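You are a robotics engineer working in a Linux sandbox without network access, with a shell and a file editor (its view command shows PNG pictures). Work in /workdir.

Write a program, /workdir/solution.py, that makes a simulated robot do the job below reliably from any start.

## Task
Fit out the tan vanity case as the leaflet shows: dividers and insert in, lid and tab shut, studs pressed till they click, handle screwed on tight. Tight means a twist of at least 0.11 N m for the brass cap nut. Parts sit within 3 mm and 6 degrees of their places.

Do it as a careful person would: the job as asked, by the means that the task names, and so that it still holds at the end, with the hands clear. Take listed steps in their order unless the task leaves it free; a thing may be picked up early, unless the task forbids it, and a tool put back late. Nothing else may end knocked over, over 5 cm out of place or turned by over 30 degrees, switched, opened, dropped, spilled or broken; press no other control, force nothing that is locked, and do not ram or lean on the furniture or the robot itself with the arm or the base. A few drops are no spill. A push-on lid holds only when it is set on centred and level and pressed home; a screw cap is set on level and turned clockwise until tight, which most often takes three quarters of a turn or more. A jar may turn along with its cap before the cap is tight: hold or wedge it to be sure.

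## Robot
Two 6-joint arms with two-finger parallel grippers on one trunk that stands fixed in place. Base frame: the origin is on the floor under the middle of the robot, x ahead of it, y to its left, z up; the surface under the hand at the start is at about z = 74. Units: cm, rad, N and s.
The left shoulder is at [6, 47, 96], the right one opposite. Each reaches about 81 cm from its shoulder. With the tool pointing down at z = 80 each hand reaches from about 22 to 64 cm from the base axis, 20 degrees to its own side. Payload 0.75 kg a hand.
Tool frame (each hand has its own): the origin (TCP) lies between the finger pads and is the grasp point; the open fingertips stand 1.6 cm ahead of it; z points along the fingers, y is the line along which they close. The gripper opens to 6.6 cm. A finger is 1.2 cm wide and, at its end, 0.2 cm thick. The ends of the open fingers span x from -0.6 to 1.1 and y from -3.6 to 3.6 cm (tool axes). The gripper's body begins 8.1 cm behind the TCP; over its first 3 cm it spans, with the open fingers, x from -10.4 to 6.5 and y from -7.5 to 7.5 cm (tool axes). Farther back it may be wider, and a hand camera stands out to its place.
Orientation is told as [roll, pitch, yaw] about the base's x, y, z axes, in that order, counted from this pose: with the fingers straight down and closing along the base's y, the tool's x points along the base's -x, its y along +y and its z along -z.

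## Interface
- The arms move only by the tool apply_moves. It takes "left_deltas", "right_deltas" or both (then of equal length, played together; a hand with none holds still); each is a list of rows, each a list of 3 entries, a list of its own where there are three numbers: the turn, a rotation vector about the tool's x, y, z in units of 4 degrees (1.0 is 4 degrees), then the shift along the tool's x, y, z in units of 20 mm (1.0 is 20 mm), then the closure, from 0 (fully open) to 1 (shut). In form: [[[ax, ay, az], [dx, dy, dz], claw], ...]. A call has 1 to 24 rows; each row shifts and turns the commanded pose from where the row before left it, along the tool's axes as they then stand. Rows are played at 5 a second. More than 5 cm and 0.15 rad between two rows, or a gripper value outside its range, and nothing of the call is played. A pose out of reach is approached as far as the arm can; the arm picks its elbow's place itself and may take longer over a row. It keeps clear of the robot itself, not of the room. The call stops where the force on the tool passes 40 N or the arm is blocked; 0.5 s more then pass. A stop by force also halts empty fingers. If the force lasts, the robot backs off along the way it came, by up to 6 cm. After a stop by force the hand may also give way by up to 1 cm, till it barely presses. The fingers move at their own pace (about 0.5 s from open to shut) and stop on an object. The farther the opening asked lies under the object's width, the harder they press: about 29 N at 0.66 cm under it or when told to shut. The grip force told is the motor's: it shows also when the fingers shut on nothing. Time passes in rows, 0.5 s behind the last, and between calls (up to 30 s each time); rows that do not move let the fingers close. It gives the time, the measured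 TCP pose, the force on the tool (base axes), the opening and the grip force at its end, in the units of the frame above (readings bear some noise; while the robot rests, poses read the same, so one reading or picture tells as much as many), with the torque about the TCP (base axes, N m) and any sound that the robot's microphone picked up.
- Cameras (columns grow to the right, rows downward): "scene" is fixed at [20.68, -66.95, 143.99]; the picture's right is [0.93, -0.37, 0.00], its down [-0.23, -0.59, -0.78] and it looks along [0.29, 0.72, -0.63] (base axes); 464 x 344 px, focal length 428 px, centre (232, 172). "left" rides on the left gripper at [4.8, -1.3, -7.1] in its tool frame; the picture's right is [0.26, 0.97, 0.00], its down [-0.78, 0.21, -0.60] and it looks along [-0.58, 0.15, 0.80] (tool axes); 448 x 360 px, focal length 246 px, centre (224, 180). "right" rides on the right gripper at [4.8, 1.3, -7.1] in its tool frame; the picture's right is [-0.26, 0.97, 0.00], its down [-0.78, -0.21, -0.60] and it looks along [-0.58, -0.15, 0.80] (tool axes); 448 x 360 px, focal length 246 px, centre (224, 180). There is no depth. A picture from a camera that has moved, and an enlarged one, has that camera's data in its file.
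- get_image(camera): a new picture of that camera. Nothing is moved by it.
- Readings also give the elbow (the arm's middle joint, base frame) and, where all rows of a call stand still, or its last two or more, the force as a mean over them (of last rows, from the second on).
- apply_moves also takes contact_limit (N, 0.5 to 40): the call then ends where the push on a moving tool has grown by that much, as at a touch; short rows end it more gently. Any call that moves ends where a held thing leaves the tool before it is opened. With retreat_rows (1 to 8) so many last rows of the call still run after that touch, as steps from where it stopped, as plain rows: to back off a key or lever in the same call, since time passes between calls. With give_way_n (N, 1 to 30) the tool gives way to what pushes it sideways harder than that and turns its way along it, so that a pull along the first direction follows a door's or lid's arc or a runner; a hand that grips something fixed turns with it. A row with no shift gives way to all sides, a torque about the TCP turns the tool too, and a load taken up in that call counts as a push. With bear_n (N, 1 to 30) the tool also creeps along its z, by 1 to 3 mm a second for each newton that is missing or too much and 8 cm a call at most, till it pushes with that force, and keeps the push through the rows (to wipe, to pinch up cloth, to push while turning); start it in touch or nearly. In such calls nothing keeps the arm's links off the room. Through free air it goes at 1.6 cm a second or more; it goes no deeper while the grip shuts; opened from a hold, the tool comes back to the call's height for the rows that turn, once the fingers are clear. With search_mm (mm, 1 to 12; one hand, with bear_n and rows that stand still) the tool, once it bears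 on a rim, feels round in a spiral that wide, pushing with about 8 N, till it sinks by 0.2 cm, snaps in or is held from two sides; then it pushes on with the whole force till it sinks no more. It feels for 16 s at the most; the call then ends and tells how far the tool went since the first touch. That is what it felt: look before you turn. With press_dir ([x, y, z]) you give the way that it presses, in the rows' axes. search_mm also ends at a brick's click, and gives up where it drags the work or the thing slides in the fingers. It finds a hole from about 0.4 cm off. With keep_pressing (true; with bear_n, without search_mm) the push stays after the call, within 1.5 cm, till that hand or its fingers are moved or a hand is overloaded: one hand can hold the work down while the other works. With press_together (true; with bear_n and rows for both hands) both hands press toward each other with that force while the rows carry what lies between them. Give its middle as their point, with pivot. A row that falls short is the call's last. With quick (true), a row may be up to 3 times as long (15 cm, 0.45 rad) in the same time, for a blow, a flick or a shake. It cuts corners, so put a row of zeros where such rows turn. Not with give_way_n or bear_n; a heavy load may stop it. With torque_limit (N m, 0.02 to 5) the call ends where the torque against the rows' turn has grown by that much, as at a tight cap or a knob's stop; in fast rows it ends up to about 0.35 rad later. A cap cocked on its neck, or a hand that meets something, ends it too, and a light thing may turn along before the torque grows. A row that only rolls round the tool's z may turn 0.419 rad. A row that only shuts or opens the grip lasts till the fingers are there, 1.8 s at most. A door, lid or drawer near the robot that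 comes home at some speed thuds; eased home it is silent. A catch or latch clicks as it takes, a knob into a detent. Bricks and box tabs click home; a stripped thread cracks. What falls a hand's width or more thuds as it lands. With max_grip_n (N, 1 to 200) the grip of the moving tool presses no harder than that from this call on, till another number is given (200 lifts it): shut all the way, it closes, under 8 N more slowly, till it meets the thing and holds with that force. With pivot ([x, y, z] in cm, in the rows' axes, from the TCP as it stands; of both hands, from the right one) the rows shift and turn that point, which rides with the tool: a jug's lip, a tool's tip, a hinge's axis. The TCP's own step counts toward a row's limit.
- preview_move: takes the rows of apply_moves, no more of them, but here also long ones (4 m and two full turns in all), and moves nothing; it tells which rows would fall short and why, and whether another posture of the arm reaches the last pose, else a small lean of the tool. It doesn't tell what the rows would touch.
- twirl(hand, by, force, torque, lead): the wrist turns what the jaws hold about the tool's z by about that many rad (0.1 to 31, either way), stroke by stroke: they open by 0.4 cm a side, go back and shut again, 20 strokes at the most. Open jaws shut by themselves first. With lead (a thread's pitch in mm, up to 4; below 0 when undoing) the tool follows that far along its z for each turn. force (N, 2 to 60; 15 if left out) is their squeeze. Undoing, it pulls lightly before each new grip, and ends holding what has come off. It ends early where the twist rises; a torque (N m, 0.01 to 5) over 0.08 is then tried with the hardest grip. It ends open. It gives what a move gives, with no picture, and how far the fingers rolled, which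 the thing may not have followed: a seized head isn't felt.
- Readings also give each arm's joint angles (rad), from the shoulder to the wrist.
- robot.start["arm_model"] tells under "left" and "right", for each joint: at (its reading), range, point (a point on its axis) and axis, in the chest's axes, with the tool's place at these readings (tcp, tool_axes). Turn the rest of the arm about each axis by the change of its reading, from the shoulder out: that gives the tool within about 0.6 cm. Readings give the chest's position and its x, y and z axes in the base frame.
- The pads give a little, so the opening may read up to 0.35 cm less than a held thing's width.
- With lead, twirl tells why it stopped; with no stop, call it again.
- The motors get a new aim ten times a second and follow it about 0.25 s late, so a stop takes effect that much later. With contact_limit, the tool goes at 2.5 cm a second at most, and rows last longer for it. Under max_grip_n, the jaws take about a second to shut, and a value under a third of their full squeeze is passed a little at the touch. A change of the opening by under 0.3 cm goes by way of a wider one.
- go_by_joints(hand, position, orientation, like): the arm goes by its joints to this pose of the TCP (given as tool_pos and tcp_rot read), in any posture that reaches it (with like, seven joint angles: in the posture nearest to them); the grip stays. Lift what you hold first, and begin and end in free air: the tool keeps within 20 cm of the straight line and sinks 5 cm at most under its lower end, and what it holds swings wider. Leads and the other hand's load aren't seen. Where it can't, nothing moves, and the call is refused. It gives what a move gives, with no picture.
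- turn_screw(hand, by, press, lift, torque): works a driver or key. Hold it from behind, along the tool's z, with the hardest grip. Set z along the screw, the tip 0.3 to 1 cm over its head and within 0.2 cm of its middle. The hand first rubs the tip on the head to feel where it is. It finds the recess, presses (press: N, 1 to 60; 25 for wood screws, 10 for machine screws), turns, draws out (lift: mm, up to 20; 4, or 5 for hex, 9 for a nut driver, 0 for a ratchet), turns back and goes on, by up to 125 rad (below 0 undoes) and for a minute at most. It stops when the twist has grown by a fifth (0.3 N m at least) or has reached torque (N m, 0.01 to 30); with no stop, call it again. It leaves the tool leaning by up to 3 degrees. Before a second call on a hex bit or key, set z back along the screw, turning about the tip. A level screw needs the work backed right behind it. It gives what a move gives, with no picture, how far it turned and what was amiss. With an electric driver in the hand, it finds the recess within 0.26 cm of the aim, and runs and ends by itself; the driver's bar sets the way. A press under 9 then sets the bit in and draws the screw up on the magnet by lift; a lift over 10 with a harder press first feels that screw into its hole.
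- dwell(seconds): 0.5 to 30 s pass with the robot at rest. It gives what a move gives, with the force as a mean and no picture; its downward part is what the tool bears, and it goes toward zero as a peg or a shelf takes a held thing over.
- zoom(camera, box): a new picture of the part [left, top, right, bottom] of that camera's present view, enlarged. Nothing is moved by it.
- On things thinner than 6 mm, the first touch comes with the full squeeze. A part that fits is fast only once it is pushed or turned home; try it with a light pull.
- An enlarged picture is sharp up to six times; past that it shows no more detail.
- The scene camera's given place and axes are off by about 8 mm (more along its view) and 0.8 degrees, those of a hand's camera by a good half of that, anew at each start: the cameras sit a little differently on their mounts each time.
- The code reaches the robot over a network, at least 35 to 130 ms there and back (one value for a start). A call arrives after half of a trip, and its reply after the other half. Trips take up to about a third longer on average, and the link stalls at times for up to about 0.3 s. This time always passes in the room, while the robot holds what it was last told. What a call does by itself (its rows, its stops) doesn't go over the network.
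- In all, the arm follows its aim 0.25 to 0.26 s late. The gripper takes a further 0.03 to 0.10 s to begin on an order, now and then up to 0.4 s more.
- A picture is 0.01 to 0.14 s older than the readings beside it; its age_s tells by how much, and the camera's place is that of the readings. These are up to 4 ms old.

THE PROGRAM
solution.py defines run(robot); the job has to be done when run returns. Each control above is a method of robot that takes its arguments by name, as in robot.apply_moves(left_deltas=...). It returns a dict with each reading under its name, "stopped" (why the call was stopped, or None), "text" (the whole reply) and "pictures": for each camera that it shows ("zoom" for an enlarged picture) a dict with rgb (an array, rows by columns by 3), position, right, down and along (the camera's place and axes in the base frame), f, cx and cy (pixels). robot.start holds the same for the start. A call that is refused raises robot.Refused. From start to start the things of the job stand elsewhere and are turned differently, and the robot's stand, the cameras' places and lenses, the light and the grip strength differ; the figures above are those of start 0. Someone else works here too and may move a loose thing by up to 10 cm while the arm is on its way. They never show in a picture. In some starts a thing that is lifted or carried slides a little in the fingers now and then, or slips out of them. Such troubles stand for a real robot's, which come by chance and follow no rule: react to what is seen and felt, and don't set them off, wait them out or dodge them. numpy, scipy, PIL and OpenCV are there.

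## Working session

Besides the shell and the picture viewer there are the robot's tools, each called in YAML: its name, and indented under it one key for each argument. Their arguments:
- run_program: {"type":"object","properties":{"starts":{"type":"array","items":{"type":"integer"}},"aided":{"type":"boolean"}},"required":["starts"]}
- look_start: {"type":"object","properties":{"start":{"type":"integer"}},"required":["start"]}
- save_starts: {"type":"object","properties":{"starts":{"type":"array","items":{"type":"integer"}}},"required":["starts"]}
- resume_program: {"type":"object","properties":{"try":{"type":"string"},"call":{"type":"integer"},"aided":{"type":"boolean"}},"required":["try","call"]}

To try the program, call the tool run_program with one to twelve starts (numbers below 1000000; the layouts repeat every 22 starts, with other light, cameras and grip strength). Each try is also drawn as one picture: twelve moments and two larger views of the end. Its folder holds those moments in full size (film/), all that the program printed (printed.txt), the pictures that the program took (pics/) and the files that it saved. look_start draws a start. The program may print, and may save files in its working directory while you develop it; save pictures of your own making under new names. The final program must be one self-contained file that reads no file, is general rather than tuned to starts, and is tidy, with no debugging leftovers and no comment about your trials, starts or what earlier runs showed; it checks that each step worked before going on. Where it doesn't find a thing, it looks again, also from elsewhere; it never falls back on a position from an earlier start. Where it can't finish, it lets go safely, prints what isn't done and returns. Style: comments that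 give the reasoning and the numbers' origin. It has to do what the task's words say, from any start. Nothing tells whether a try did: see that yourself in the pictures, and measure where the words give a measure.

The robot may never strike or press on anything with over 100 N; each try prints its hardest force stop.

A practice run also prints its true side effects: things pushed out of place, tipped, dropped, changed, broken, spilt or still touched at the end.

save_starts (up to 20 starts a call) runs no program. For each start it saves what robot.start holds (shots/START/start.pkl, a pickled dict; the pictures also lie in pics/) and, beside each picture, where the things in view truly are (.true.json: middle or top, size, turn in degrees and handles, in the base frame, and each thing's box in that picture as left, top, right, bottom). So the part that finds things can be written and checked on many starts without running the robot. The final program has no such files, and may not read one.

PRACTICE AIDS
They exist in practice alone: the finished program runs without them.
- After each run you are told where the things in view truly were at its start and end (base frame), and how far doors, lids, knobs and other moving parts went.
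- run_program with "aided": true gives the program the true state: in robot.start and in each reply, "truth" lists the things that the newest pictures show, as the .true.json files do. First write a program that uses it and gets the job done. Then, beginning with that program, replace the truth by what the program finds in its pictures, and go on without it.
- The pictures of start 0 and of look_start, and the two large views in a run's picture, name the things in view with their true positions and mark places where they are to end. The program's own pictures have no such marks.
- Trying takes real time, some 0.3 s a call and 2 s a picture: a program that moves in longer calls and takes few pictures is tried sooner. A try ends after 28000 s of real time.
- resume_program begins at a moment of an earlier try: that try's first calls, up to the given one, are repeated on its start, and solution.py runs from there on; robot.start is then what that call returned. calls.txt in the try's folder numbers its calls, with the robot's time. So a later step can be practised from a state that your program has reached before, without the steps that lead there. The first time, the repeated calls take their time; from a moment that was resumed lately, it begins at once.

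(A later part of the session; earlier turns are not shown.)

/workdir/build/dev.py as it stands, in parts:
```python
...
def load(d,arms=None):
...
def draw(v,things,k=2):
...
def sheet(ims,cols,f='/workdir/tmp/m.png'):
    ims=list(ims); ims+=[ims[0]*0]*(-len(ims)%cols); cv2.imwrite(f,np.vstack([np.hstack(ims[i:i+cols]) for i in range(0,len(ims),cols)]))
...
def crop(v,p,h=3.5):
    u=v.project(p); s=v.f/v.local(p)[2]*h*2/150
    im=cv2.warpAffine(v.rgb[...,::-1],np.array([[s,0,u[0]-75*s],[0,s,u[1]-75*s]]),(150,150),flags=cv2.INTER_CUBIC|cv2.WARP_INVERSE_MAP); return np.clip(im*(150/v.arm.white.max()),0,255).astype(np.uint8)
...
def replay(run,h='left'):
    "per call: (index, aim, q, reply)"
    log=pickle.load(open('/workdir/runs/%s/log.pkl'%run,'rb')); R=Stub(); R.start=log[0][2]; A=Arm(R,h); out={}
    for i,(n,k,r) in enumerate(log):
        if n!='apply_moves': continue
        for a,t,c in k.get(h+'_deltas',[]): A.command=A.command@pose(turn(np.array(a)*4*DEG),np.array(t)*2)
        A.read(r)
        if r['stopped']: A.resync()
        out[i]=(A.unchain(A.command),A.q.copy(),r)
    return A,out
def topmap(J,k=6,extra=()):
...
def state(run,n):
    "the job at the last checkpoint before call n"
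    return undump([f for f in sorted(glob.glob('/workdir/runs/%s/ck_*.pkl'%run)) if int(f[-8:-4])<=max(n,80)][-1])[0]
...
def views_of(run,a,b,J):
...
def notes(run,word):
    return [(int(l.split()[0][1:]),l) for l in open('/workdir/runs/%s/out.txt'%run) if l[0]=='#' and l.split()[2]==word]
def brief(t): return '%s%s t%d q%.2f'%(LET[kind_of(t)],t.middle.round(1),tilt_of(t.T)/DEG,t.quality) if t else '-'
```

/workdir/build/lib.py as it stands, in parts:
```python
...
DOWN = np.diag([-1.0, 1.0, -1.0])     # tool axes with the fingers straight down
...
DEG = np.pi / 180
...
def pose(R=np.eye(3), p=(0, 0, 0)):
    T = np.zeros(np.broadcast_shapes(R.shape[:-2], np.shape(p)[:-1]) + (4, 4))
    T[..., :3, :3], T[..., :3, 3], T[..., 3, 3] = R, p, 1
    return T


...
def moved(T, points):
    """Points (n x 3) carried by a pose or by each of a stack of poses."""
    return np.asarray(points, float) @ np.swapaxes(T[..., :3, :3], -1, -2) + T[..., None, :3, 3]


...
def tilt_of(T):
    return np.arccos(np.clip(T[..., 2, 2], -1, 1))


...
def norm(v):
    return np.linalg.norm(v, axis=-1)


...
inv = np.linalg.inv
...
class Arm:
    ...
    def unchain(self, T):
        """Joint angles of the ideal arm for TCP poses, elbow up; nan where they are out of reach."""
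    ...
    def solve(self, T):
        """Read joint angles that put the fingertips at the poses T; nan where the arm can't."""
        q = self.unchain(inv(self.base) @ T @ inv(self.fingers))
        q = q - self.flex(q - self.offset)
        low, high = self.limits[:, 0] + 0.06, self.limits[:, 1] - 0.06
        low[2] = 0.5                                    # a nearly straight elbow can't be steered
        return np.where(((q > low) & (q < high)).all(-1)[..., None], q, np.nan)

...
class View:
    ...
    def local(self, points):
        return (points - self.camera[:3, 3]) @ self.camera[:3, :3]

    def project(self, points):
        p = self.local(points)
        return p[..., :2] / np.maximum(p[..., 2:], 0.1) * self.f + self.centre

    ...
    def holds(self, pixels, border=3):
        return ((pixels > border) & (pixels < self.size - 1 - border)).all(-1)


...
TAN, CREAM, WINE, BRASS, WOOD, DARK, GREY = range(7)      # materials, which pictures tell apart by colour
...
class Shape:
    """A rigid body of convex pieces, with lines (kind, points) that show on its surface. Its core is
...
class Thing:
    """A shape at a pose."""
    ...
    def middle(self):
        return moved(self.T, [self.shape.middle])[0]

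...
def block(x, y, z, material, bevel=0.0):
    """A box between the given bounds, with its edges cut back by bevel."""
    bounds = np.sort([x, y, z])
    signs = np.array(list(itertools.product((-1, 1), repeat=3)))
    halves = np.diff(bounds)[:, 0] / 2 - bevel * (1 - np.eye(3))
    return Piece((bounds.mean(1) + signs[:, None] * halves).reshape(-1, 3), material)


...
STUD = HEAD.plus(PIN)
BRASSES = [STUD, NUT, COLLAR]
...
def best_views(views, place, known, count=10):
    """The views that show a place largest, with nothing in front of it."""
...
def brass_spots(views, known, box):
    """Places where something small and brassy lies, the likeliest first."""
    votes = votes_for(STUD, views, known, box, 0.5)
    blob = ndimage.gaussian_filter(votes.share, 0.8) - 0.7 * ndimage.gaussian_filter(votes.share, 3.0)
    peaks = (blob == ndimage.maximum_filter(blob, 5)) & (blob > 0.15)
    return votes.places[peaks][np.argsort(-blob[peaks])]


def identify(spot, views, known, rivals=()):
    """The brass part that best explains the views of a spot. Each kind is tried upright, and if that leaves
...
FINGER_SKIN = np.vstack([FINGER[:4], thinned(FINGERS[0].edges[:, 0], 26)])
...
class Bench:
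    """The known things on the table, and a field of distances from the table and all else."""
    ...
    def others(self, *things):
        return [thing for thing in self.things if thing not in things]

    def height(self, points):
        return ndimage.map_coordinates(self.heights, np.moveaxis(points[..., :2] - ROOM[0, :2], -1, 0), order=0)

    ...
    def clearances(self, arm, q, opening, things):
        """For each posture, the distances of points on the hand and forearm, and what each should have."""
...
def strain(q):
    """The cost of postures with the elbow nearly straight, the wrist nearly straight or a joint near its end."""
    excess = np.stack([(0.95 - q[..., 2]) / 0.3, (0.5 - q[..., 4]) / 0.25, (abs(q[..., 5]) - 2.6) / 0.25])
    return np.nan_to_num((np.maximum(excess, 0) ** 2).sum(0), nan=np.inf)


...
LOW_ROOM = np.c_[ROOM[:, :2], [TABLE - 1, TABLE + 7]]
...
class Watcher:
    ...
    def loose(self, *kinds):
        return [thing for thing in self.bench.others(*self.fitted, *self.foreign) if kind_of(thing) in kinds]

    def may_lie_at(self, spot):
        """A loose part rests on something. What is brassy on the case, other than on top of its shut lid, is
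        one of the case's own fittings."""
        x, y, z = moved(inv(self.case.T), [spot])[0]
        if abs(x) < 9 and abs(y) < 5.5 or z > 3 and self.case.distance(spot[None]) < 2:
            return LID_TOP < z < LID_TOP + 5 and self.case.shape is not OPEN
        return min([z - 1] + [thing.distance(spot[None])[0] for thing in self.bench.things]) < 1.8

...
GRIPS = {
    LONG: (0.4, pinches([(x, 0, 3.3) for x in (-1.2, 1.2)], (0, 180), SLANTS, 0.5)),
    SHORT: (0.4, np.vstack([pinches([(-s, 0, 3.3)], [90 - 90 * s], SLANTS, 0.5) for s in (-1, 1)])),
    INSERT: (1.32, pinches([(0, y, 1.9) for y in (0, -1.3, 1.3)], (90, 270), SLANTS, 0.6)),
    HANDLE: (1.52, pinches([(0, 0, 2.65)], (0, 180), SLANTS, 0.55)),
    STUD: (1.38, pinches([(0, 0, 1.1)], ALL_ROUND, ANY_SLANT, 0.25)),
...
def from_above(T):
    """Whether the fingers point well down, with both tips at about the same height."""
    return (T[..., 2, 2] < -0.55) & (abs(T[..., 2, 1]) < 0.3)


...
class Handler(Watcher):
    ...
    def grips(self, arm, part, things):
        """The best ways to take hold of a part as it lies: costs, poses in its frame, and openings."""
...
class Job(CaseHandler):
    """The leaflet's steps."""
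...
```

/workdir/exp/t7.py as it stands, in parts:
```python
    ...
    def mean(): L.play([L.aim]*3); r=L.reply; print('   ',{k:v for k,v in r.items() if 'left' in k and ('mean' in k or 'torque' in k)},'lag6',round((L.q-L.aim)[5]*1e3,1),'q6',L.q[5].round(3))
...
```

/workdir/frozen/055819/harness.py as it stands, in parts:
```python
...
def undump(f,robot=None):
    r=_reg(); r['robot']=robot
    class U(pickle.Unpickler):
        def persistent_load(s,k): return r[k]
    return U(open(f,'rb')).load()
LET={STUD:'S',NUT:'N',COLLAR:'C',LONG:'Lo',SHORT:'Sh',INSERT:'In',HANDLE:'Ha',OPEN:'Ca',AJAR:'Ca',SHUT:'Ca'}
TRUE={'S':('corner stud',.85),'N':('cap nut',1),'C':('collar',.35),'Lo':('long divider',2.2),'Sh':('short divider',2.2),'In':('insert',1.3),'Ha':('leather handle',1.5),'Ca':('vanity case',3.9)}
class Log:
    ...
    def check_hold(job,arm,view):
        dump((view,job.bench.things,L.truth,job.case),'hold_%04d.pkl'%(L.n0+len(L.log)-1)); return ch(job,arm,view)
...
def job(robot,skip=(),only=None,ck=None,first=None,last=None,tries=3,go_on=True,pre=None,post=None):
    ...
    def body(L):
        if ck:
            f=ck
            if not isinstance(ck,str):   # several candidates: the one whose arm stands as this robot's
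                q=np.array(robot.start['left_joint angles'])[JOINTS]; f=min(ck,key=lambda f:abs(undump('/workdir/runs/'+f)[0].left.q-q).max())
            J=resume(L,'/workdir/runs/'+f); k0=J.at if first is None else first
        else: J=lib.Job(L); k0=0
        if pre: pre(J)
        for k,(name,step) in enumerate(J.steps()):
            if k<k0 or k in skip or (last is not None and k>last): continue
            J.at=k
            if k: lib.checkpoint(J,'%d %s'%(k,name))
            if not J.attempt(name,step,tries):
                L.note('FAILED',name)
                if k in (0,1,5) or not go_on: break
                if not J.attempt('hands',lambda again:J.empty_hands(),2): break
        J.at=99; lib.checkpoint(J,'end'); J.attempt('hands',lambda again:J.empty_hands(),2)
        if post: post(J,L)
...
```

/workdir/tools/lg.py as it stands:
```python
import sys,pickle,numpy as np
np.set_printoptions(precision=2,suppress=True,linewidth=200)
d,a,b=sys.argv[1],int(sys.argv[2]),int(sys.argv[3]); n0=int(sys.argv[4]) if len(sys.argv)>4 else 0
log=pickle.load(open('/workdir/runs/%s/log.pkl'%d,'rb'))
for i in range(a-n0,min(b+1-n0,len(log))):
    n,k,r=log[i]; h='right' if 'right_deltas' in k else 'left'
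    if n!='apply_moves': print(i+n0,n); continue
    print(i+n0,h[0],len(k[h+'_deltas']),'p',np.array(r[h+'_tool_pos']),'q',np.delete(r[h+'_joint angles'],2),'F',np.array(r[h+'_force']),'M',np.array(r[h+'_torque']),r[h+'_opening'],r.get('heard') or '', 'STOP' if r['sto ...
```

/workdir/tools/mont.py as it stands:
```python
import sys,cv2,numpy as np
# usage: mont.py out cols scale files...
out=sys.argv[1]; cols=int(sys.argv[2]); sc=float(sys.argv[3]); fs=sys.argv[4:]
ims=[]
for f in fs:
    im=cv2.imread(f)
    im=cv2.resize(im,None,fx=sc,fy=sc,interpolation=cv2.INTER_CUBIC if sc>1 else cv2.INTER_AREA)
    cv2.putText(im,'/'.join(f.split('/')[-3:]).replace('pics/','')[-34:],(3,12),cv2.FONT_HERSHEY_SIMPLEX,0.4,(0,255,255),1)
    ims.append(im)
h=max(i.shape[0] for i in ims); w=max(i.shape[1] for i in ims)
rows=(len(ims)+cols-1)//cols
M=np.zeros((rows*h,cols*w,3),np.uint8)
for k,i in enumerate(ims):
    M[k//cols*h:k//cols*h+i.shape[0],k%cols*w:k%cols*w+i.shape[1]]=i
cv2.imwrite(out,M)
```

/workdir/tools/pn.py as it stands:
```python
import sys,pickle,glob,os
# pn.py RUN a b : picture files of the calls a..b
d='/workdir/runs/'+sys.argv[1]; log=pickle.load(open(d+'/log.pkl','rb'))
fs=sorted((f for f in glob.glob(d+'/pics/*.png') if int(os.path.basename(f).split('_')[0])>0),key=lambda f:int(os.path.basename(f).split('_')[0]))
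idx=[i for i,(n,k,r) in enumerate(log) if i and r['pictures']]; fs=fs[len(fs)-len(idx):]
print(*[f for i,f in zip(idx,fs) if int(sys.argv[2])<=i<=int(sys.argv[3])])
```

```bash
cd /workdir; python tools/lg.py 032_start28 437 446 | cut -c1-260; cd build; python - <<'E'
from dev import *
log=pickle.load(open('/workdir/runs/032_start28/log.pkl','rb'))
for i in (440,443): print(log[i][2]['text'][:300]); print(log[i][2]['left_joint angles'])
import collections,re
C=collections.Counter()
for f in glob.glob('/workdir/runs/032_*/log.pkl'):
    for i,(n,k,r) in enumerate(pickle.load(open(f,'rb'))):
        if n=='apply_moves':
            t=r['text'].split('time:')[0]; C[re.sub(r'[-\d.]+','#',t)[:230]]+=1
for k,v in C.most_common(): print(v,repr(k))
E
```

```text
437 l 11 p [24.75  2.04 79.78] q [ 1.28  0.87  1.14 -0.26  1.43  2.45] F [-1.6  5.8  2. ] M [0.17 0.11 0.05] 5.7  
438 zoom
439 l 1 p [24.75  2.04 79.74] q [ 1.28  0.87  1.14 -0.26  1.43  2.45] F [-2.6  8.5  1.8] M [-0.09 -0.05 -0.01] 3.19  
440 l 4 p [25.06  2.68 77.26] q [ 1.27  0.9   1.16 -0.27  1.39  2.45] F [ 0.5 -2.   2.5] M [0.14 0.07 0.04] 3.19  
441 l 2 p [25.06  2.68 77.22] q [ 1.27  0.9   1.16 -0.27  1.38  2.45] F [ 0.8 -5.3  5.3] M [0.25 0.35 0.17] 3.19  
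442 l 2 p [25.06  2.68 77.21] q [ 1.27  0.9   1.16 -0.27  1.38  2.45] F [ 1.4 -6.3  6.8] M [0.28 0.5  0.28] 3.19  
443 l 2 p [25.06  2.68 77.21] q [ 1.27  0.9   1.16 -0.27  1.38  2.45] F [ 1.7 -6.   5.2] M [0.34 0.55 0.31] 3.19  
444 l 2 p [25.06  2.68 77.21] q [ 1.27  0.9   1.16 -0.27  1.38  2.45] F [ 1.1 -6.3  5.9] M [0.33 0.56 0.26] 3.19  
445 l 2 p [25.06  2.68 77.21] q [ 1.27  0.9   1.16 -0.27  1.38  2.45] F [ 0.4 -6.3  6.9] M [0.34 0.58 0.28] 3.19  
446 l 1 p [25.04  2.68 77.2 ] q [ 1.27  0.9   1.16 -0.27  1.38  2.45] F [ 1.6 -5.   5.7] M [0.37 0.48 0.21] 0.0  
time: 766.6
left_tool_pos: [25.06, 2.68, 77.26]
left_tcp_rot: [0.016, -0.398, 1.085]
left_force: [0.5, -2.0, 2.5]
left_torque: [0.14, 0.07, 0.04]
left_opening: 3.19
left_finger_force: 0.0
left_joint angles: [1.274, 0.904, 0.0, 1.161, -0.269, 1.386, 2.452]
left_elbow: [13.99, 20.9, 109.91]
left hand 
[1.274, 0.904, 0.0, 1.161, -0.269, 1.386, 2.452]
time: 769.1
left_tool_pos: [25.06, 2.68, 77.21]
left_tcp_rot: [0.016, -0.398, 1.085]
left_force: [1.7, -6.0, 5.2]
left_torque: [0.34, 0.55, 0.31]
left_opening: 3.19
left_finger_force: 0.1
left_joint angles: [1.274, 0.904, 0.0, 1.161, -0.269, 1.382, 2.452]
left_elbow: [13.99, 20.9, 109.91]
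left hand 
[1.274, 0.904, 0.0, 1.161, -0.269, 1.382, 2.452]
7355 ''
```

```bash
cd /workdir; ls runs/032_start28/film | head -20; cd build; python - <<'E'
from dev import *
J=state('032_start28',340); V=views_of('032_start28',0,80,J)+views_of('032_start28',380,456,J)
P=np.array([17,4,82.]); V=[v for v in V if v.holds(v.project(P),40) and v.local(P)[2]>3]; print([v.n for v in V])
D=Thing(Shape([block((8,16.5),(-25,25),(74,83),DARK)]),np.eye(4))
sheet([draw(v,[D],1) for v in V[::max(len(V)//6,1)][:6]],3)
E
```

```text
00_0s.png
01_39s.png
02_87s.png
03_157s.png
04_230s.png
05_359s.png
06_501s.png
07_767s.png
08_904s.png
09_1060s.png
10_1307s.png
11_1489s.png
[16, 18, 52, 54, 56, 70]
```

View /workdir/tmp/m.png

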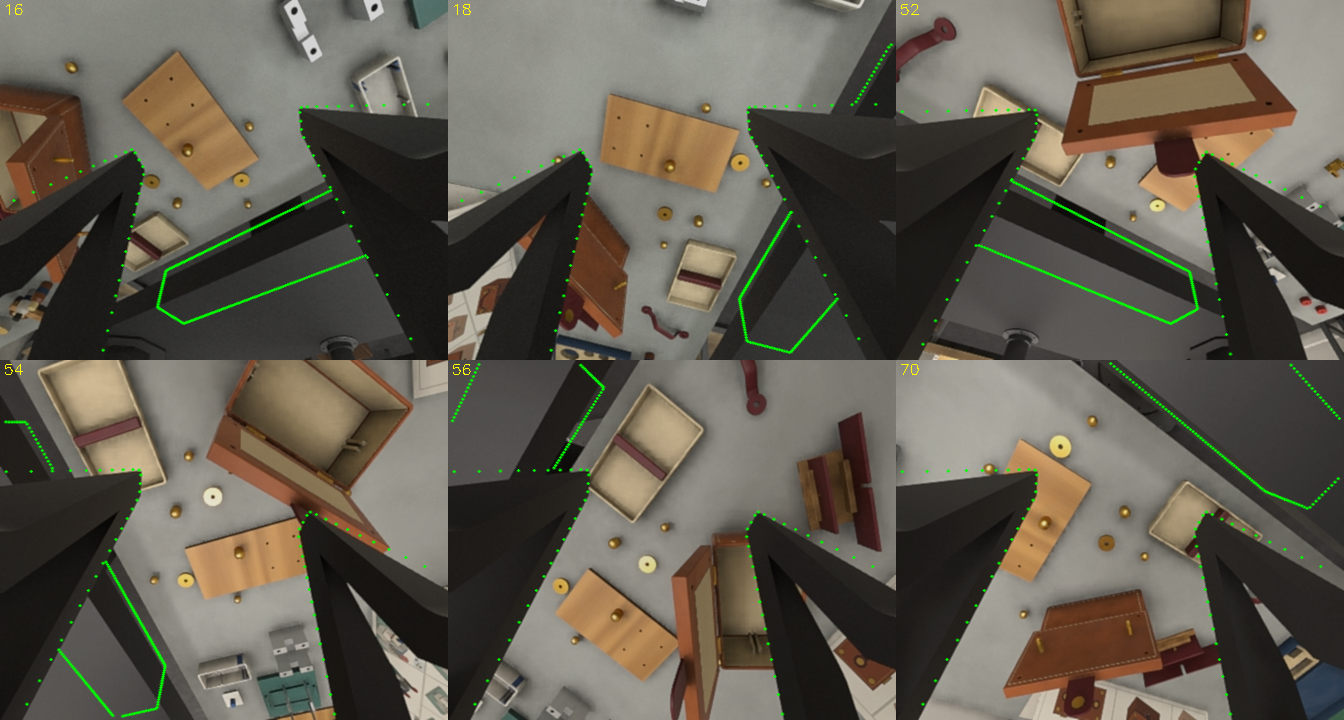

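```bash
cd /workdir/build; python - <<'E'
from dev import *
J=state('032_start28',340); V=views_of('032_start28',0,80,J)+views_of('032_start28',380,456,J)
P=np.array([17,0,82.]); V=[v for v in V if v.holds(v.project(P),10) and v.local(P)[2]>3]; print([(v.n,v.camera[:3,3].round()) for v in V])
D=Thing(Shape([block((8,16.5),(-5,5),(74,83),DARK)]),np.eye(4)); ims=[]
for v in V[:8]:
    im=draw(v,[D],3); u=((v.project(P)+.5)*3).astype(int); im=np.pad(im,[(150,150),(150,150),(0,0)])[u[1]:u[1]+300,u[0]:u[0]+300]; ims.append(np.clip(im*2.2,0,255).astype(np.uint8))
sheet(ims,4); a=cv2.imread('/workdir/tmp/m.png'); b=cv2.imread('/workdir/runs/032_start28/film/07_767s.png'); print(b.shape); b=cv2.resize(b,None,fx=a.shape[0]/b.shape[0],fy=a.shape[0]/b.shape[0]); cv2.imwrite('/workdir/tmp/m.png',np.hstack([a,b[:a.shape[0]]]))
E
```

```text
[(10, array([ 47., -44., 111.])), (16, array([ 50., -17., 111.])), (18, array([ 39., -17., 112.])), (20, array([ 36., -23., 111.])), (32, array([ 27.,   6., 110.])), (34, array([ 23.,   3., 111.])), (46, array([ 47.,  45., 111.])), (52, array([ 51.,  18., 110.])), (54, array([ 40.,  18., 111.])), (56, array([ 36.,  24., 112.])), (70, array([ 23.,  -2., 111.]))]
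(400, 640, 3)
```

View /workdir/tmp/m.png

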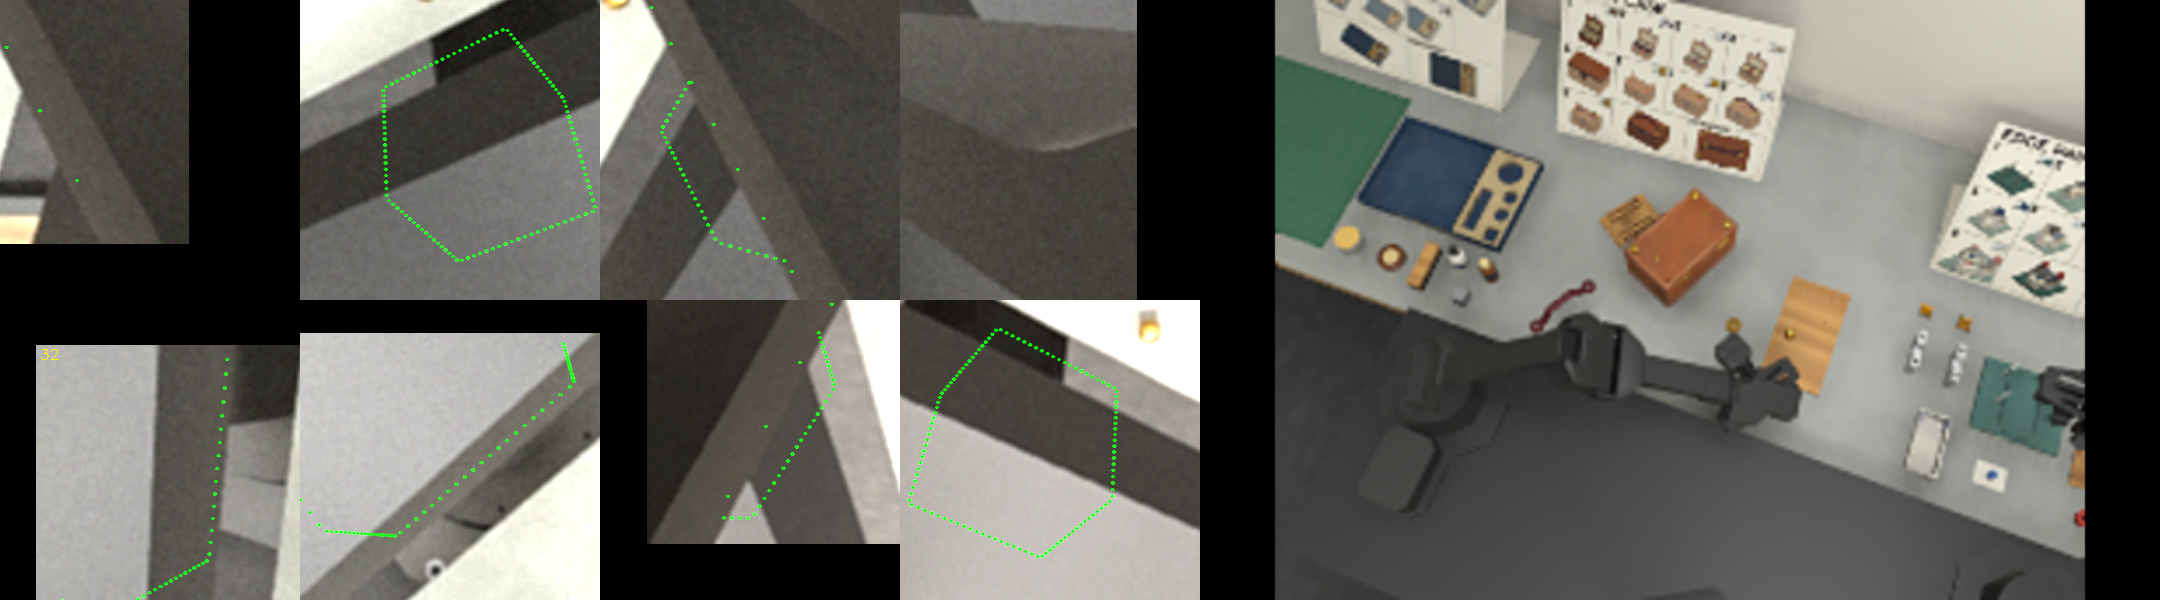

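```bash
cd /workdir; F='dip |case 0|hold |peck|press|sits|there|hover'; echo 33; tools/o 032_start33 290 450 | grep -Ev "$F|settle" | cut -c1-130; tools/o 032_start33 762 830 | grep -Ev "$F|settle" | cut -c1-130; echo 32;  tools/o 032_start32 336 424 | grep -Ev "$F|settle" | cut -c1-130; echo 26; tools/o 032_start26 60 240 | grep -Ev "dip |peck|press|there|hover" | cut -c1-170 | grep -E "case move|=====|^the|#2[0-9][0-9]"
```

```text
33
#291 501s confirm 0.71 S[63.79 13.55 74.71] y0.0 t0 (true [64.1 13.6 74.8] y90.0 t0)
#291 501s fetch 2.48 30.00
#300 513s grip 1.28
#307 523s !! snap
#314 533s ===== 9 stud 3 cpu 66
#318 542s confirm 0.57 S[25.93 -3.98 74.73] y-150.2 t163 (true [26.2 -4 74.8] y-127.0 t163)
#318 542s fetch inf False
#318 542s relay right 22.52 [26 -4 75.67] 165.00 170.00
#328 563s grip 1.29
#346 594s confirm 0.59 S[25.82 -4.22 74.69] y29.9 t163 (true [26 -4.2 74.8] y-124.0 t163)
#346 594s fetch inf False
#346 594s relay right 22.66 [26 -4 75.67] 165.00 170.00
#355 615s grip 1.28
#375 648s confirm 0.63 S[25.85 -4.18 74.74] y30.1 t163 (true [26.1 -4.2 74.8] y-122.0 t163)
#375 648s fetch inf False
#375 648s relay right 22.52 [26 -4 75.67] 165.00 170.00
#383 665s grip 1.28
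#397 688s confirm 0.60 S[25.87 -4.11 74.68] y-149.9 t163 (true [26.1 -4.1 74.8] y-123.0 t163)
#397 688s fetch inf False
#397 688s relay right 22.71 [26 -4 75.67] 165.00 170.00
#406 710s grip 1.29
stud 3: the stud can't be taken as it must be held
#424 739s missed 0.77 [-2.53 7.55 6.73 -7.73 3.1 2.95]
#428 745s confirm 0.61 S[25.8 -4.22 74.69] y30.1 t163 (true [26 -4.3 74.8] y-122.0 t163)
#428 745s fetch inf False
#428 745s relay right 22.66 [26 -4 75.67] 165.00 170.00
#430 753s missed 0.79 [-22.32 -5.77 7.36 25.12 -9.6 -24.7]
#440 769s grip 1.28
#762 1361s FAILED stud 3
#764 1369s ===== 10 stud 4 cpu 102
#765 1373s missed 0.86 [-6.23 8.32 6.34 -5.1 3.71 -2.76]
#769 1379s confirm 0.62 S[25.85 -4.18 74.7] y30.0 t163 (true [26.1 -4.2 74.8] y-122.0 t163)
#769 1379s fetch inf False
#769 1379s relay right 22.62 [26 -4 75.67] 165.00 170.00
#771 1388s missed 0.73 [-16.38 -7.54 8.24 22.23 -10.44 -22.66]
#779 1402s grip 1.28
#793 1427s missed 0.84 [-2.26 10.75 3.8 -5.16 7.18 7.12]
#797 1432s confirm 0.63 S[25.87 -4.16 74.73] y29.9 t163 (true [26.1 -4.2 74.8] y-122.0 t163)
#797 1432s fetch inf False
#797 1432s relay right 22.54 [26 -4 75.67] 165.00 170.00
#810 1458s grip 1.28
#829 1489s confirm 0.60 S[25.92 -4.22 74.69] y29.7 t163 (true [26.1 -4.2 74.8] y-122.0 t163)
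#829 1489s fetch inf False
#829 1489s relay right 22.64 [26 -4 75.67] 165.00 170.00
32
#338 561s ===== 9 stud 3 cpu 56
#342 568s confirm 0.67 S[55.45 1.32 74.78] y0.1 t0 (true [55.6 2.2 74.8] y-175.0 t0)
#342 568s fetch 2.65 30.00
stud 3: the stud is not where it was
#349 582s confirm 0.69 S[42.42 -19.71 74.79] y0.0 t0 (true [42.9 -19 74.8] y8.0 t0)
#349 582s fetch inf False
#349 582s relay right 1.07 [26 4 74] 0.00 0.00
#359 598s grip 1.26
#379 629s confirm 0.71 S[26.09 3.89 74.75] y150.2 t0 (true [26.2 4.3 74.8] y67.0 t0)
#379 629s fetch 0.00 0.00
#388 643s grip 1.26
#397 654s !! snap
#404 663s ===== 10 stud 4 cpu 61
#408 670s confirm 0.00 S[55.44 1.33 74.78] y0.1 t1 (true [50.5 15.4 83.5] y122.0 t0)
#420 692s confirm 0.63 S[64.45 3.07 74.68] y-59.0 t90 (true [64.6 4.1 74.7] y123.0 t90)
#420 692s fetch inf False
stud 4: neither hand can take the stud
#424 699s confirm 0.60 S[64.43 3.11 74.76] y7.2 t90 (true [64.6 4.1 74.7] y123.0 t90)
#424 699s fetch inf False
stud 4: neither hand can take the stud
26
#74 106s ===== 1 standing the case within reach cpu 44
#74 106s case move inf 4.90 Ca[28 18 77.89] y96.0 t0 (true [42.4 1.6 77.9] y77.0 t0) [8.7 -1 5.3] Ha[29.91 18.07 75.51] y-104.1 t0 (true [30.3 18.1 75.5] y-104.0 t0)
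#124 224s ===== 2 the long divider cpu 62
#158 273s ===== 3 the short divider cpu 63
#199 344s ===== 4 the insert cpu 65
#203 355s confirm 0.63 In[27.91 -5.03 75.19] y-90.2 t0 (true [28.4 -5 75.3] y-90.0 t0)
#203 355s fetch 0.00 0.00
#208 361s settle 1 [-0.46 -0.4 -0.76 -0.4 0.11 -0.01]
#209 362s grip 1.32
#214 378s hold [0.45 0.5 0.46 0.47 0.41 0.21] [-2.73 1.71 -0.33] In[28.48 18.22 84.47] y96.3 t1 (true [28.7 18.2 84.7] y97.0 t1)
#217 382s settle 2 [-0.18 -0.85 0.58 -0.04 -0.41 0.1]
#222 390s worked 0.15 [1.31 -1.99 1.43 -0.43 -0.46 0] [2.6, -1.4, 6.2]
#223 390s hold [0.37 0.51 0.6 0.59 0.15 0.55] [2.46 -2.8 8.45] In[28.42 17.46 82.25] y96.5 t8 (true [28.7 17.4 82.4] y97.0 t8)
#226 395s worked 0.33 [2.28 -1.35 3.3 -0.23 -0.27 -0.31] [2.6, -1.7, 9.8]
#227 395s hold [0.3 0.36 0.45 0.45 -0.01 0.4] [1.06 -2.49 9.38] In[28.64 17.56 80.77] y95.5 t9 (true [28.8 17.5 81] y96.0 t11)
the insert: the insert caught on the way in
#233 412s case 0.04 [-1.77 -0.57 0.08 0.01 -0.01 0.41] Ca[28.2 17.6 77.93] y96.9 t0 (true [28.7 17.5 77.9] y97.0 t0)
#237 419s case 0.05 [-2.14 0.6 0.08 0.03 -0.01 1] Ca[28.16 17.72 77.93] y97.5 t0 (true [28.7 17.5 77.9] y97.0 t0)
```

```bash
cd /workdir; cat > tools/rel.py <<'E'
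# true pose of a part in the true case frame, call by call: rel.py RUN name a b
import sys,pickle,numpy as np
run,name,a,b=sys.argv[1:5]; log=pickle.load(open('/workdir/runs/%s/log.pkl'%run,'rb')); c=None
for i,(n,k,r) in enumerate(log[:int(b)+1]):
    for t in r.get('truth') or []:
        if t['name']=='tan vanity case': c=t
    for t in r.get('truth') or []:
        if t['name'].endswith(name) and i>=int(a) and n=='apply_moves':
            y=np.radians(c.get('yaw',0)); d=np.array(t['centre'])-c['centre']
            print(i,'case',c['centre'],c.get('yaw'),'part',np.round([d[0]*np.cos(y)+d[1]*np.sin(y),-d[0]*np.sin(y)+d[1]*np.cos(y),t['centre'][2]-74],2),t.get('yaw'),t.get('tilt'),'F',r['left_force'],r['left_opening'])
E
python tools/rel.py 032_start26 insert 208 228;  tools/o 032_start26 190 200 | cut -c1-170; for s in 23 24 27 28 29 30 31 32 33; do grep -E "hold.*In\[" runs/032_start$s/out.txt | tail -3 | sed 's/.*\] \[/[/; s/ In.*//' | tr '\n' ' '; echo; done; python tools/mont.py tmp/m.png 3 1 $(python tools/pn.py 032_start26 213 227)
```

```text
208 case [28.8, 17.7, 77.9] 97.0 part [-22.48   3.16   1.3 ] -90.0 0 F [2.1, -1.3, 2.3] 3.1
209 case [28.8, 17.7, 77.9] 97.0 part [-22.48   3.16   1.3 ] -90.0 0 F [0.5, -1.9, 6.6] 1.32
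210 case [28.8, 17.7, 77.9] 97.0 part [-22.48   3.16   3.2 ] -90.0 0 F [0.1, -0.7, -4.9] 1.32
211 case [28.8, 17.7, 77.9] 97.0 part [-9.9   3.03 28.7 ] -48.0 0 F [4.2, -8.9, 2.2] 1.32
212 case [28.8, 17.7, 77.9] 97.0 part [ 2.11  3.27 28.4 ] 47.0 1 F [3.6, -4.9, 0.0] 1.32
213 case [28.8, 17.7, 77.9] 97.0 part [ 0.51  0.04 10.7 ] 97.0 1 F [-4.3, 4.2, 0.7] 1.32
215 case [28.8, 17.7, 77.9] 97.0 part [-0.29  0.14 11.  ] 96.0 6 F [-4.5, 5.6, -1.5] 1.32
216 case [28.8, 17.7, 77.9] 97.0 part [-0.17  0.22 11.  ] 97.0 6 F [2.0, -2.5, -2.1] 1.32
217 case [28.8, 17.7, 77.9] 97.0 part [ 0.04  0.3  10.8 ] 97.0 6 F [3.5, -3.5, -1.1] 1.32
218 case [28.8, 17.7, 77.9] 97.0 part [ 0.14  0.29 10.2 ] 97.0 7 F [0.4, -0.1, 1.8] 1.32
219 case [28.8, 17.7, 77.9] 97.0 part [-0.31 -0.06  9.4 ] 97.0 7 F [-5.1, 6.7, -0.5] 1.32
220 case [28.8, 17.5, 77.9] 96.0 part [-0.22 -0.18  9.4 ] 97.0 3 F [4.3, -5.0, -3.7] 1.32
221 case [28.8, 17.5, 77.9] 96.0 part [-0.09  0.11  9.  ] 97.0 2 F [5.1, -5.0, 0.1] 1.33
222 case [28.8, 17.5, 77.9] 96.0 part [-0.09  0.11  8.4 ] 97.0 8 F [2.6, -1.4, 6.2] 1.33
224 case [28.8, 17.5, 77.9] 96.0 part [-0.09  0.11  8.  ] 97.0 13 F [4.9, -5.2, 1.3] 1.33
225 case [28.8, 17.5, 77.9] 96.0 part [-0.1   0.01  7.6 ] 96.0 18 F [1.2, -1.2, 11.0] 1.33
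226 case [28.8, 17.5, 77.9] 96.0 part [ 0. -0.  7.] 96.0 11 F [2.6, -1.7, 9.8] 1.32
228 case [28.7, 17.5, 77.9] 97.0 part [ 0.32  0.16 11.4 ] 97.0 10 F [0.3, -0.8, -6.2] 1.32
#190 328s worked -0.02 [-0.35 0.31 -0.18 0.11 0.31 0.3] [-0.3, 1.7, 1.6]
#191 328s hold [0.25 0.22 0.17 0.15 -0.01 -0.03] [0 0.03 -0.02] Sh[28.33 17.64 77.56] y-173.5 t0 (true [28.8 17.6 77.6] y-174.0 t0)
#199 344s case 0.62 [1.25 0.09 -0.18 0.15 -0.09 0.27] Ca[28.37 17.65 77.93] y96.5 t0 (true [28.8 17.7 77.9] y97.0 t0)
#199 344s sits [0.47 0.42 0.41] [0.41 0.13 -0.04] 0.53 Sh[28.33 17.64 76.72] y-173.5 t1 (true [28.8 17.6 76.7] y-173.0 t0)
#199 344s ===== 4 the insert cpu 65
[0.06 -0.05 0.5] [-0.23 0.02 0.04] [-0.04 -0.03 0.05] 
[-3.27 4.32 -2.31] [0.09 0.06 -0] [0.03 0.14 0.03] 
[-2.57 1.04 -0.11] [-0.3 0.08 -0.19] [0 0.13 0.02] 
[-0.1 -0.06 0.03] [0 -0.05 0.08] [-0.2 -0.13 -0.08] 
[-1.09 -1.16 0.31] [0.06 -0.02 0.12] [0.13 0.09 0.13] 
[-0.14 -0.25 -0.01] [0.02 -0.04 0.3] [0.03 -0.02 0.04] 
[-0.02 0.32 0.37] [0.62 0.33 0.76] [-1.64 0.27 0.55] 
[-0.12 0.31 -0.17] [-0.95 0.32 -0.16] [-0.2 -0.13 -0.17] 
[-0.9 -0.15 -0.59] [-0.4 0.42 0.11] [-0.2 -0.03 -0.14] 
```

View /workdir/tmp/m.png

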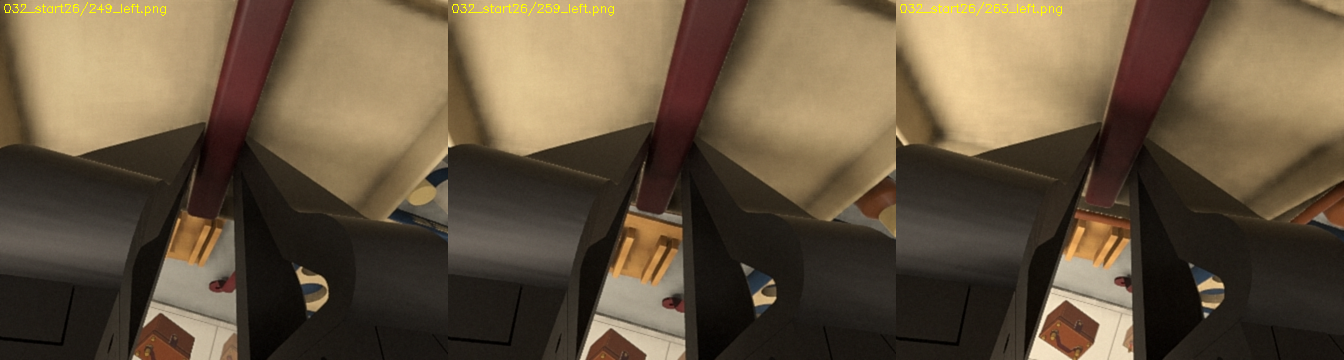

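```bash
cd /workdir; cat > tools/hd.py <<'E'
# hold checks replayed: error before/after (mm, tool axes) against the truth, frames matched by the case
from dev import *
import harness
out={}
for f in sorted(glob.glob('/workdir/runs/03[1-9]_*/hold_*.pkl')):
    view,things,truth,case=undump(f); A=view.arm; p=A.load; k=LET[p.shape]
    if k not in os.environ['KINDS'].split(): continue
    n,h=harness.TRUE[k]; c=[t for t in truth or [] if t['name']=='tan vanity case']; l=[t for t in truth or [] if t['name'].endswith(n)]
    if not c or not l: continue
    tip=view.camera@inv(A.mount)@A.fingers; off=moved(case.T,[[0,0,3.9]])[0]-c[0]['centre']
    def err():
        m=moved(tip@A.hold,[[0,0,h]])[0]-off; t=min(l,key=lambda t:norm(m-t['centre'])); return ((m-t['centre'])@tip[:3,:3]*10)[[0,2]].round(1)
    N=[]; lib.note=lambda *a:N.append(a[1:3]); J=Job.__new__(Job); J.bench=Bench(); J.bench.things=things
    e0=err(); J.check_hold(A,view); e1=err(); out.setdefault(k,[]).append((norm(e0),norm(e1)))
    if norm(N[0][1])>float(os.environ.get('TH',1.2)) or norm(e1)>2.2: print(f[14:-4].replace('start','').replace('hold_',''),k,N[0][0],N[0][1].round(1),e0,e1)
for k,v in out.items(): print(k,len(v),np.sqrt(np.mean(np.minimum(v,5)**2,0)))
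E
cd build; KINDS="In Lo Sh Ha" python - <../tools/hd.py
```

```text
031_0/0184 Sh [ 0.38  0.33  0.29  0.29 -0.05 -0.  ] [ 0.   0.  -0.1] [2.4 0.1] [2.4 0.1]
031_0/0235 In [0.47 0.47 0.43 0.42 0.15 0.34] [-2.8  0.7 -0.2] [-1.1  2.2] [-3.9  3. ]
031_1/0089 Ha [0.82 0.79 0.75 0.76 0.13 0.38] [-0.2 -1.1  0.5] [ 4.4 -1.2] [ 4.1 -2.3]
031_1/0224 In [0.57 0.55 0.5  0.52 0.17 0.14] [-0.7 -0.2 -0.6] [-1.1  1.9] [-1.6  1.7]
031_1/0235 In [0.42 0.4  0.34 0.45 0.23 0.37] [-1.1  1.1 -0.5] [-0.5  0.9] [-1.5  2. ]
031_1/0783 Ha [0.72 0.71 0.68 0.66 0.14 0.36] [-0.2 -1.   0.6] [0.8 0.2] [ 0.5 -0.8]
031_1/0793 Ha [0.67 0.64 0.59 0.6  0.11 0.44] [-0.1 -0.8  0.5] [ 0.9 -1.4] [ 0.7 -2.3]
031_11/0417 Ha [0.45 0.57 0.55 0.55 0.13 0.19] [-2.6 -2.3 -3.6] [ 1.2 -0.3] [-0.5 -2.5]
031_3/0119 Lo [ 0.34  0.34  0.34  0.31 -0.05 -0.05] [0.2 1.5 0.2] [-0.3  0.7] [-0.2  2.2]
031_3/0155 Sh [ 0.34  0.36  0.35  0.35 -0.04 -0.08] [-1.5  5.6 -0.3] [ 2.5 -7.8] [ 1.1 -2.2]
031_3/0224 In [0.43 0.45 0.4  0.41 0.33 0.  ] [-1.3  1.6 -2.8] [-0.9 -1.4] [-1.6  0.2]
031_8/0216 In [0.44 0.45 0.37 0.43 0.32 0.28] [-1.4  2.1 -3.3] [ 1.7 -2.2] [ 1.  -0.1]
031_8/0224 In [0.61 0.58 0.55 0.56 0.51 0.32] [-0.7  1.3 -1.4] [-0.2 -0.7] [-0.5  0.6]
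032_24/0147 Sh [0.31 0.33 0.27 0.31 0.16 0.07] [-0.2  1.9  0.7] [-0.1 -1.6] [-0.6  0.2]
032_24/0187 In [0.55 0.57 0.57 0.55 0.5  0.4 ] [-3.3  4.3 -2.3] [ 0.1 -2.1] [-2.6  2.3]
032_24/0197 In [0.46 0.42 0.38 0.44 0.46 0.3 ] [ 0.1  0.1 -0. ] [-3.6  2.6] [-3.5  2.7]
032_24/0200 In [0.58 0.55 0.51 0.51 0.45 0.45] [0.  0.1 0. ] [-0.9  3.2] [-0.8  3.3]
032_26/0090 Ha [0.79 0.75 0.71 0.72 0.14 0.42] [-0.2 -0.4  0.2] [ 1.1 -1.9] [ 0.9 -2.3]
032_26/0214 In [0.45 0.5  0.46 0.47 0.41 0.21] [-2.7  1.7 -0.3] [0.5 0.8] [-2.1  2.5]
032_26/0223 In [0.37 0.51 0.6  0.59 0.15 0.55] [ 2.5 -2.8  8.5] [-1.9  4.5] [-1.3  1.8]
032_26/0227 In [ 0.3   0.36  0.45  0.45 -0.01  0.4 ] [ 1.1 -2.5  9.4] [-1.1  5. ] [-2.1  3. ]
032_26/0244 In [ 0.41  0.34  0.33  0.34 -0.05 -0.04] [ 0.   0.3 -0.1] [-3.3  3.7] [-3.3  4. ]
032_27/0146 Sh [ 0.37  0.37  0.33  0.34  0.01 -0.09] [-1.9  0.2 -0.2] [ 2.6 -0. ] [0.8 0.1]
032_27/0188 In [0.46 0.48 0.45 0.45 0.37 0.33] [-2.6  1.  -0.1] [0.9 1.4] [-1.7  2.4]
032_27/0195 In [0.6  0.56 0.52 0.52 0.47 0.48] [-0.3  0.1 -0.2] [-1.3  2. ] [-1.5  2.1]
032_27/0198 In [0.47 0.45 0.4  0.44 0.14 0.35] [0.  0.1 0. ] [-1.3  1.7] [-1.3  1.9]
032_29/0186 In [ 0.52  0.52  0.48  0.48 -0.03  0.32] [-1.1 -1.2  0.3] [0.5 1.5] [-0.7  0.3]
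032_31/0210 In [ 0.39  0.4   0.36  0.37 -0.02 -0.02] [-1.6  0.3  0.5] [-0.4  1.8] [-2.1  2.1]
032_31/0524 Ha [0.65 0.62 0.58 0.6  0.07 0.3 ] [ 0.7 -0.5  1. ] [-0.9 -0.3] [-0.5 -0.8]
032_33/0099 Lo [0.45 0.43 0.38 0.4  0.29 0.34] [-0. -0. -0.] [2.6 1.3] [2.6 1.3]
032_33/1294 Ha [0.72 0.72 0.68 0.68 0.15 0.37] [-0.4 -2.   0.8] [ 1.5 -0.5] [ 1.  -2.5]
Ha 28 [1.62 1.85]
Lo 48 [1.14 1.16]
Sh 48 [1.36 1.12]
In 49 [2.05 2.15]
```

```bash
cd /workdir/build; python - <<'E'
from dev import *
r='032_start24'; J=state(r,80); print([brief(p) for p in J.loose(*BRASSES)]); print(J.case.T[:3,3])
V=views_of(r,0,74,J); tr={tuple(t['centre']):t for v in V for t in v.truth or [] if 'stud' in t['name']}; print([(k,t.get('tilt')) for k,t in tr.items()])
c=np.array([k for k,t in tr.items() if t.get('tilt',0)>50][0]); th=J.bench.others(*J.loose(*BRASSES))
sp=brass_spots(V,th,LOW_ROOM); print(len(sp),[(i,s,J.may_lie_at(s)) for i,s in enumerate(sp) if norm(s-c)<3],J.bench.height(c[None]))
vs=best_views(V,c,th); print(len(vs),brief(identify(c,vs,th)))
J2=state('032_start32',440); p=[p for p in J2.loose(STUD)][0]; print(brief(p))
a=np.hstack([crop(v,c,5) for v in vs[:5]]); b=topmap(J2); a=cv2.resize(a,None,fx=b.shape[1]/a.shape[1],fy=b.shape[1]/a.shape[1]); cv2.imwrite('/workdir/tmp/m.png',np.vstack([a,b]))
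E
```

```text
['N[ 57.5 -18.2  74.8] t2 q0.43', 'N[ 57.6 -25.3  74.7] t1 q0.40', 'N[59.1 -5.1 75. ] t0 q0.90', 'N[ 47.4 -11.8  75. ] t0 q0.91', 'C[ 41.8 -13.9  74.4] t0 q0.71', 'C[ 35.3 -10.7  74.3] t0 q0.70', 'S[27.1 -4.2 74.8] t0 q0.83', 'S[52.  37.9 74.9] t0 q0.81', 'S[51.7 10.5 74.8] t2 q0.79', 'S[54.6  7.5 74.7] t95 q0.57', 'S[ 46.4 -54.5  75.2] t158 q0.38', 'S[ 36.8 -58.   76. ] t116 q0.30']
[53.21 24.56 73.97]
[((52.6, 37.7, 74.8), 0), ((27.4, -4.3, 74.8), 0), ((55.0, 7.3, 74.7), 90), ((52.1, 10.2, 74.8), 0)]
55 [(9, array([54.5,  7.5, 75. ]), np.True_)] [0.]
10 S[54.6  7.4 74.8] t95 q0.56
S[64.4  3.1 74.8] t89 q0.60
```

View /workdir/tmp/m.png

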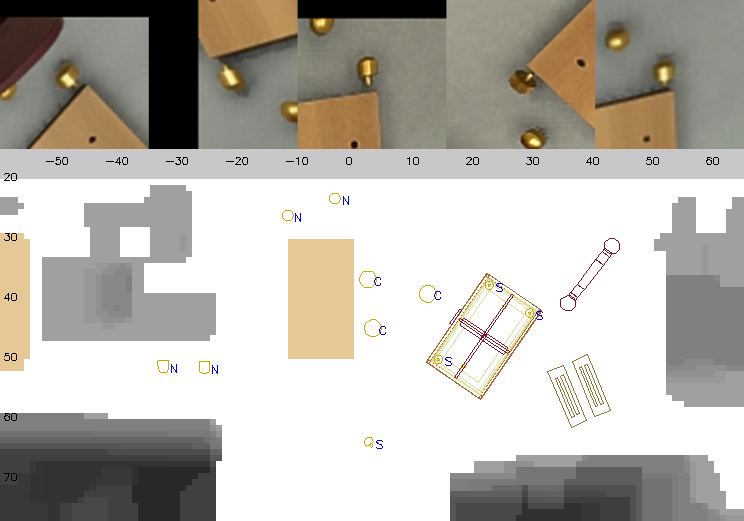

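```bash
cd /workdir; grep -E "there" runs/032_start24/out.txt | head -4 | cut -c1-200; cd build; python - <<'E'
from dev import *
J=state('032_start32',440); p=J.loose(STUD)[0]; A=J.left; print(p.T[:3,2])
c,G,o=J.grips(A,p,J.bench.others(p)); print(c)
w,G=GRIPS[STUD]; G=G[from_above(p.T@G)]; T=p.T@G
q=A.unchain(inv(A.base)@T@inv(A.fingers)); print(np.c_[tilt_of(G@pose(DOWN))/DEG,T[:,:3,2],q,strain(A.solve(T))][~np.isnan(q[:,1])]); print(A.limits,A.hand)
ok=np.isfinite(strain(A.solve(T))); d,w=J.bench.clearances(A,A.solve(T[ok]),2.1,J.bench.others(p)); r=(d+.3)/(w+.3); print(r.min(1),r.argmin(1),len(FINGER_SKIN))
r='032_start24'
for n,l in notes(r,'confirm'):
    if 'S[51' in l and ' 10.' in l:
        J=state(r,n); V=views_of(r,n-4,n,J); s=[p for p in J.loose(STUD) if abs(p.middle[0]-54.6)<1][0]; print(n,[v.project(s.middle)/v.size for v in V],len(best_views(V,s.middle,J.bench.others(s))))
E
```

```text
#269 480s there []
#274 490s there [np.float64(0.7)] S[27.07 -4.2 74.87] y-0.0 t0 (true [27.4 -4.3 74.8] y60.0 t0)
#299 530s there [np.float64(0.64)] S[51.66 10.43 74.87] y0.0 t0 (true [52.1 10.2 74.8] y-172.0 t0)
#327 570s there [np.float64(0.61)] S[54.61 7.46 74.76] y-105.8 t90 (true [55 7.3 74.7] y0.0 t90)
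[-0.85 -0.53  0.  ]
[]
[]
[[-3.05  3.05]
 [-1.82  1.22]
 [ 0.03  3.11]
 [-3.05  3.05]
 [-1.83  2.2 ]
 [-3.05  3.05]] 19.981851766040105
[] [] 30
299 [array([-0.8 , -0.68]), array([0.21, 0.69]), array([0.82, 0.71])] 2
```

```bash
cd /workdir; tools/o 032_start24 70 270 | grep -E "case move|relay|S\[|=====" | cut -c1-200; cd build; python - <<'E'
from dev import *
r='032_start24'; log=pickle.load(open('/workdir/runs/%s/log.pkl'%r,'rb')); seen=set()
for i,(n,k,x) in enumerate(log):
    for t in x.get('truth') or []:
        if 'stud' in t['name'] and t['centre'][2]<76 and tuple(np.round(t['centre'])) not in seen: seen.add(tuple(np.round(t['centre']))); print(i,t['centre'],t.get('tilt'))
J=state(r,269); cv2.imwrite('/workdir/tmp/a.png',topmap(J))
E
cd ..; python tools/mont.py tmp/m.png 3 0.8 $(python tools/pn.py 032_start24 266 269)
```

```text
#74 103s ===== 1 standing the case within reach cpu 59
#74 103s case move inf 1.18 Ca[48 30 77.87] y132.0 t0 (true [53.7 24.3 77.9] y171.0 t0) [-0.17 -5.22 5.36]
#96 174s ===== 2 the long divider cpu 62
#134 228s ===== 3 the short divider cpu 64
#169 282s ===== 4 the insert cpu 65
#232 398s ===== 5 the lid cpu 69
#254 446s ===== 6 the tab cpu 70
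#265 469s ===== 7 stud 1 cpu 71
#269 480s confirm 0.01 S[51.96 37.81 74.95] y-0.0 t1 (true [58.1 34.5 74.8] y13.0 t180)
0 [52.6, 37.7, 74.8] 0
4 [27.4, -4.3, 74.8] 0
10 [55.0, 7.3, 74.7] 90
10 [52.1, 10.2, 74.8] 0
257 [57.6, 34.7, 74.9] 153
258 [58.1, 34.5, 74.8] 180
341 [45.7, 13.4, 75.2] 90
348 [45.7, 13.5, 74.7] 90
```

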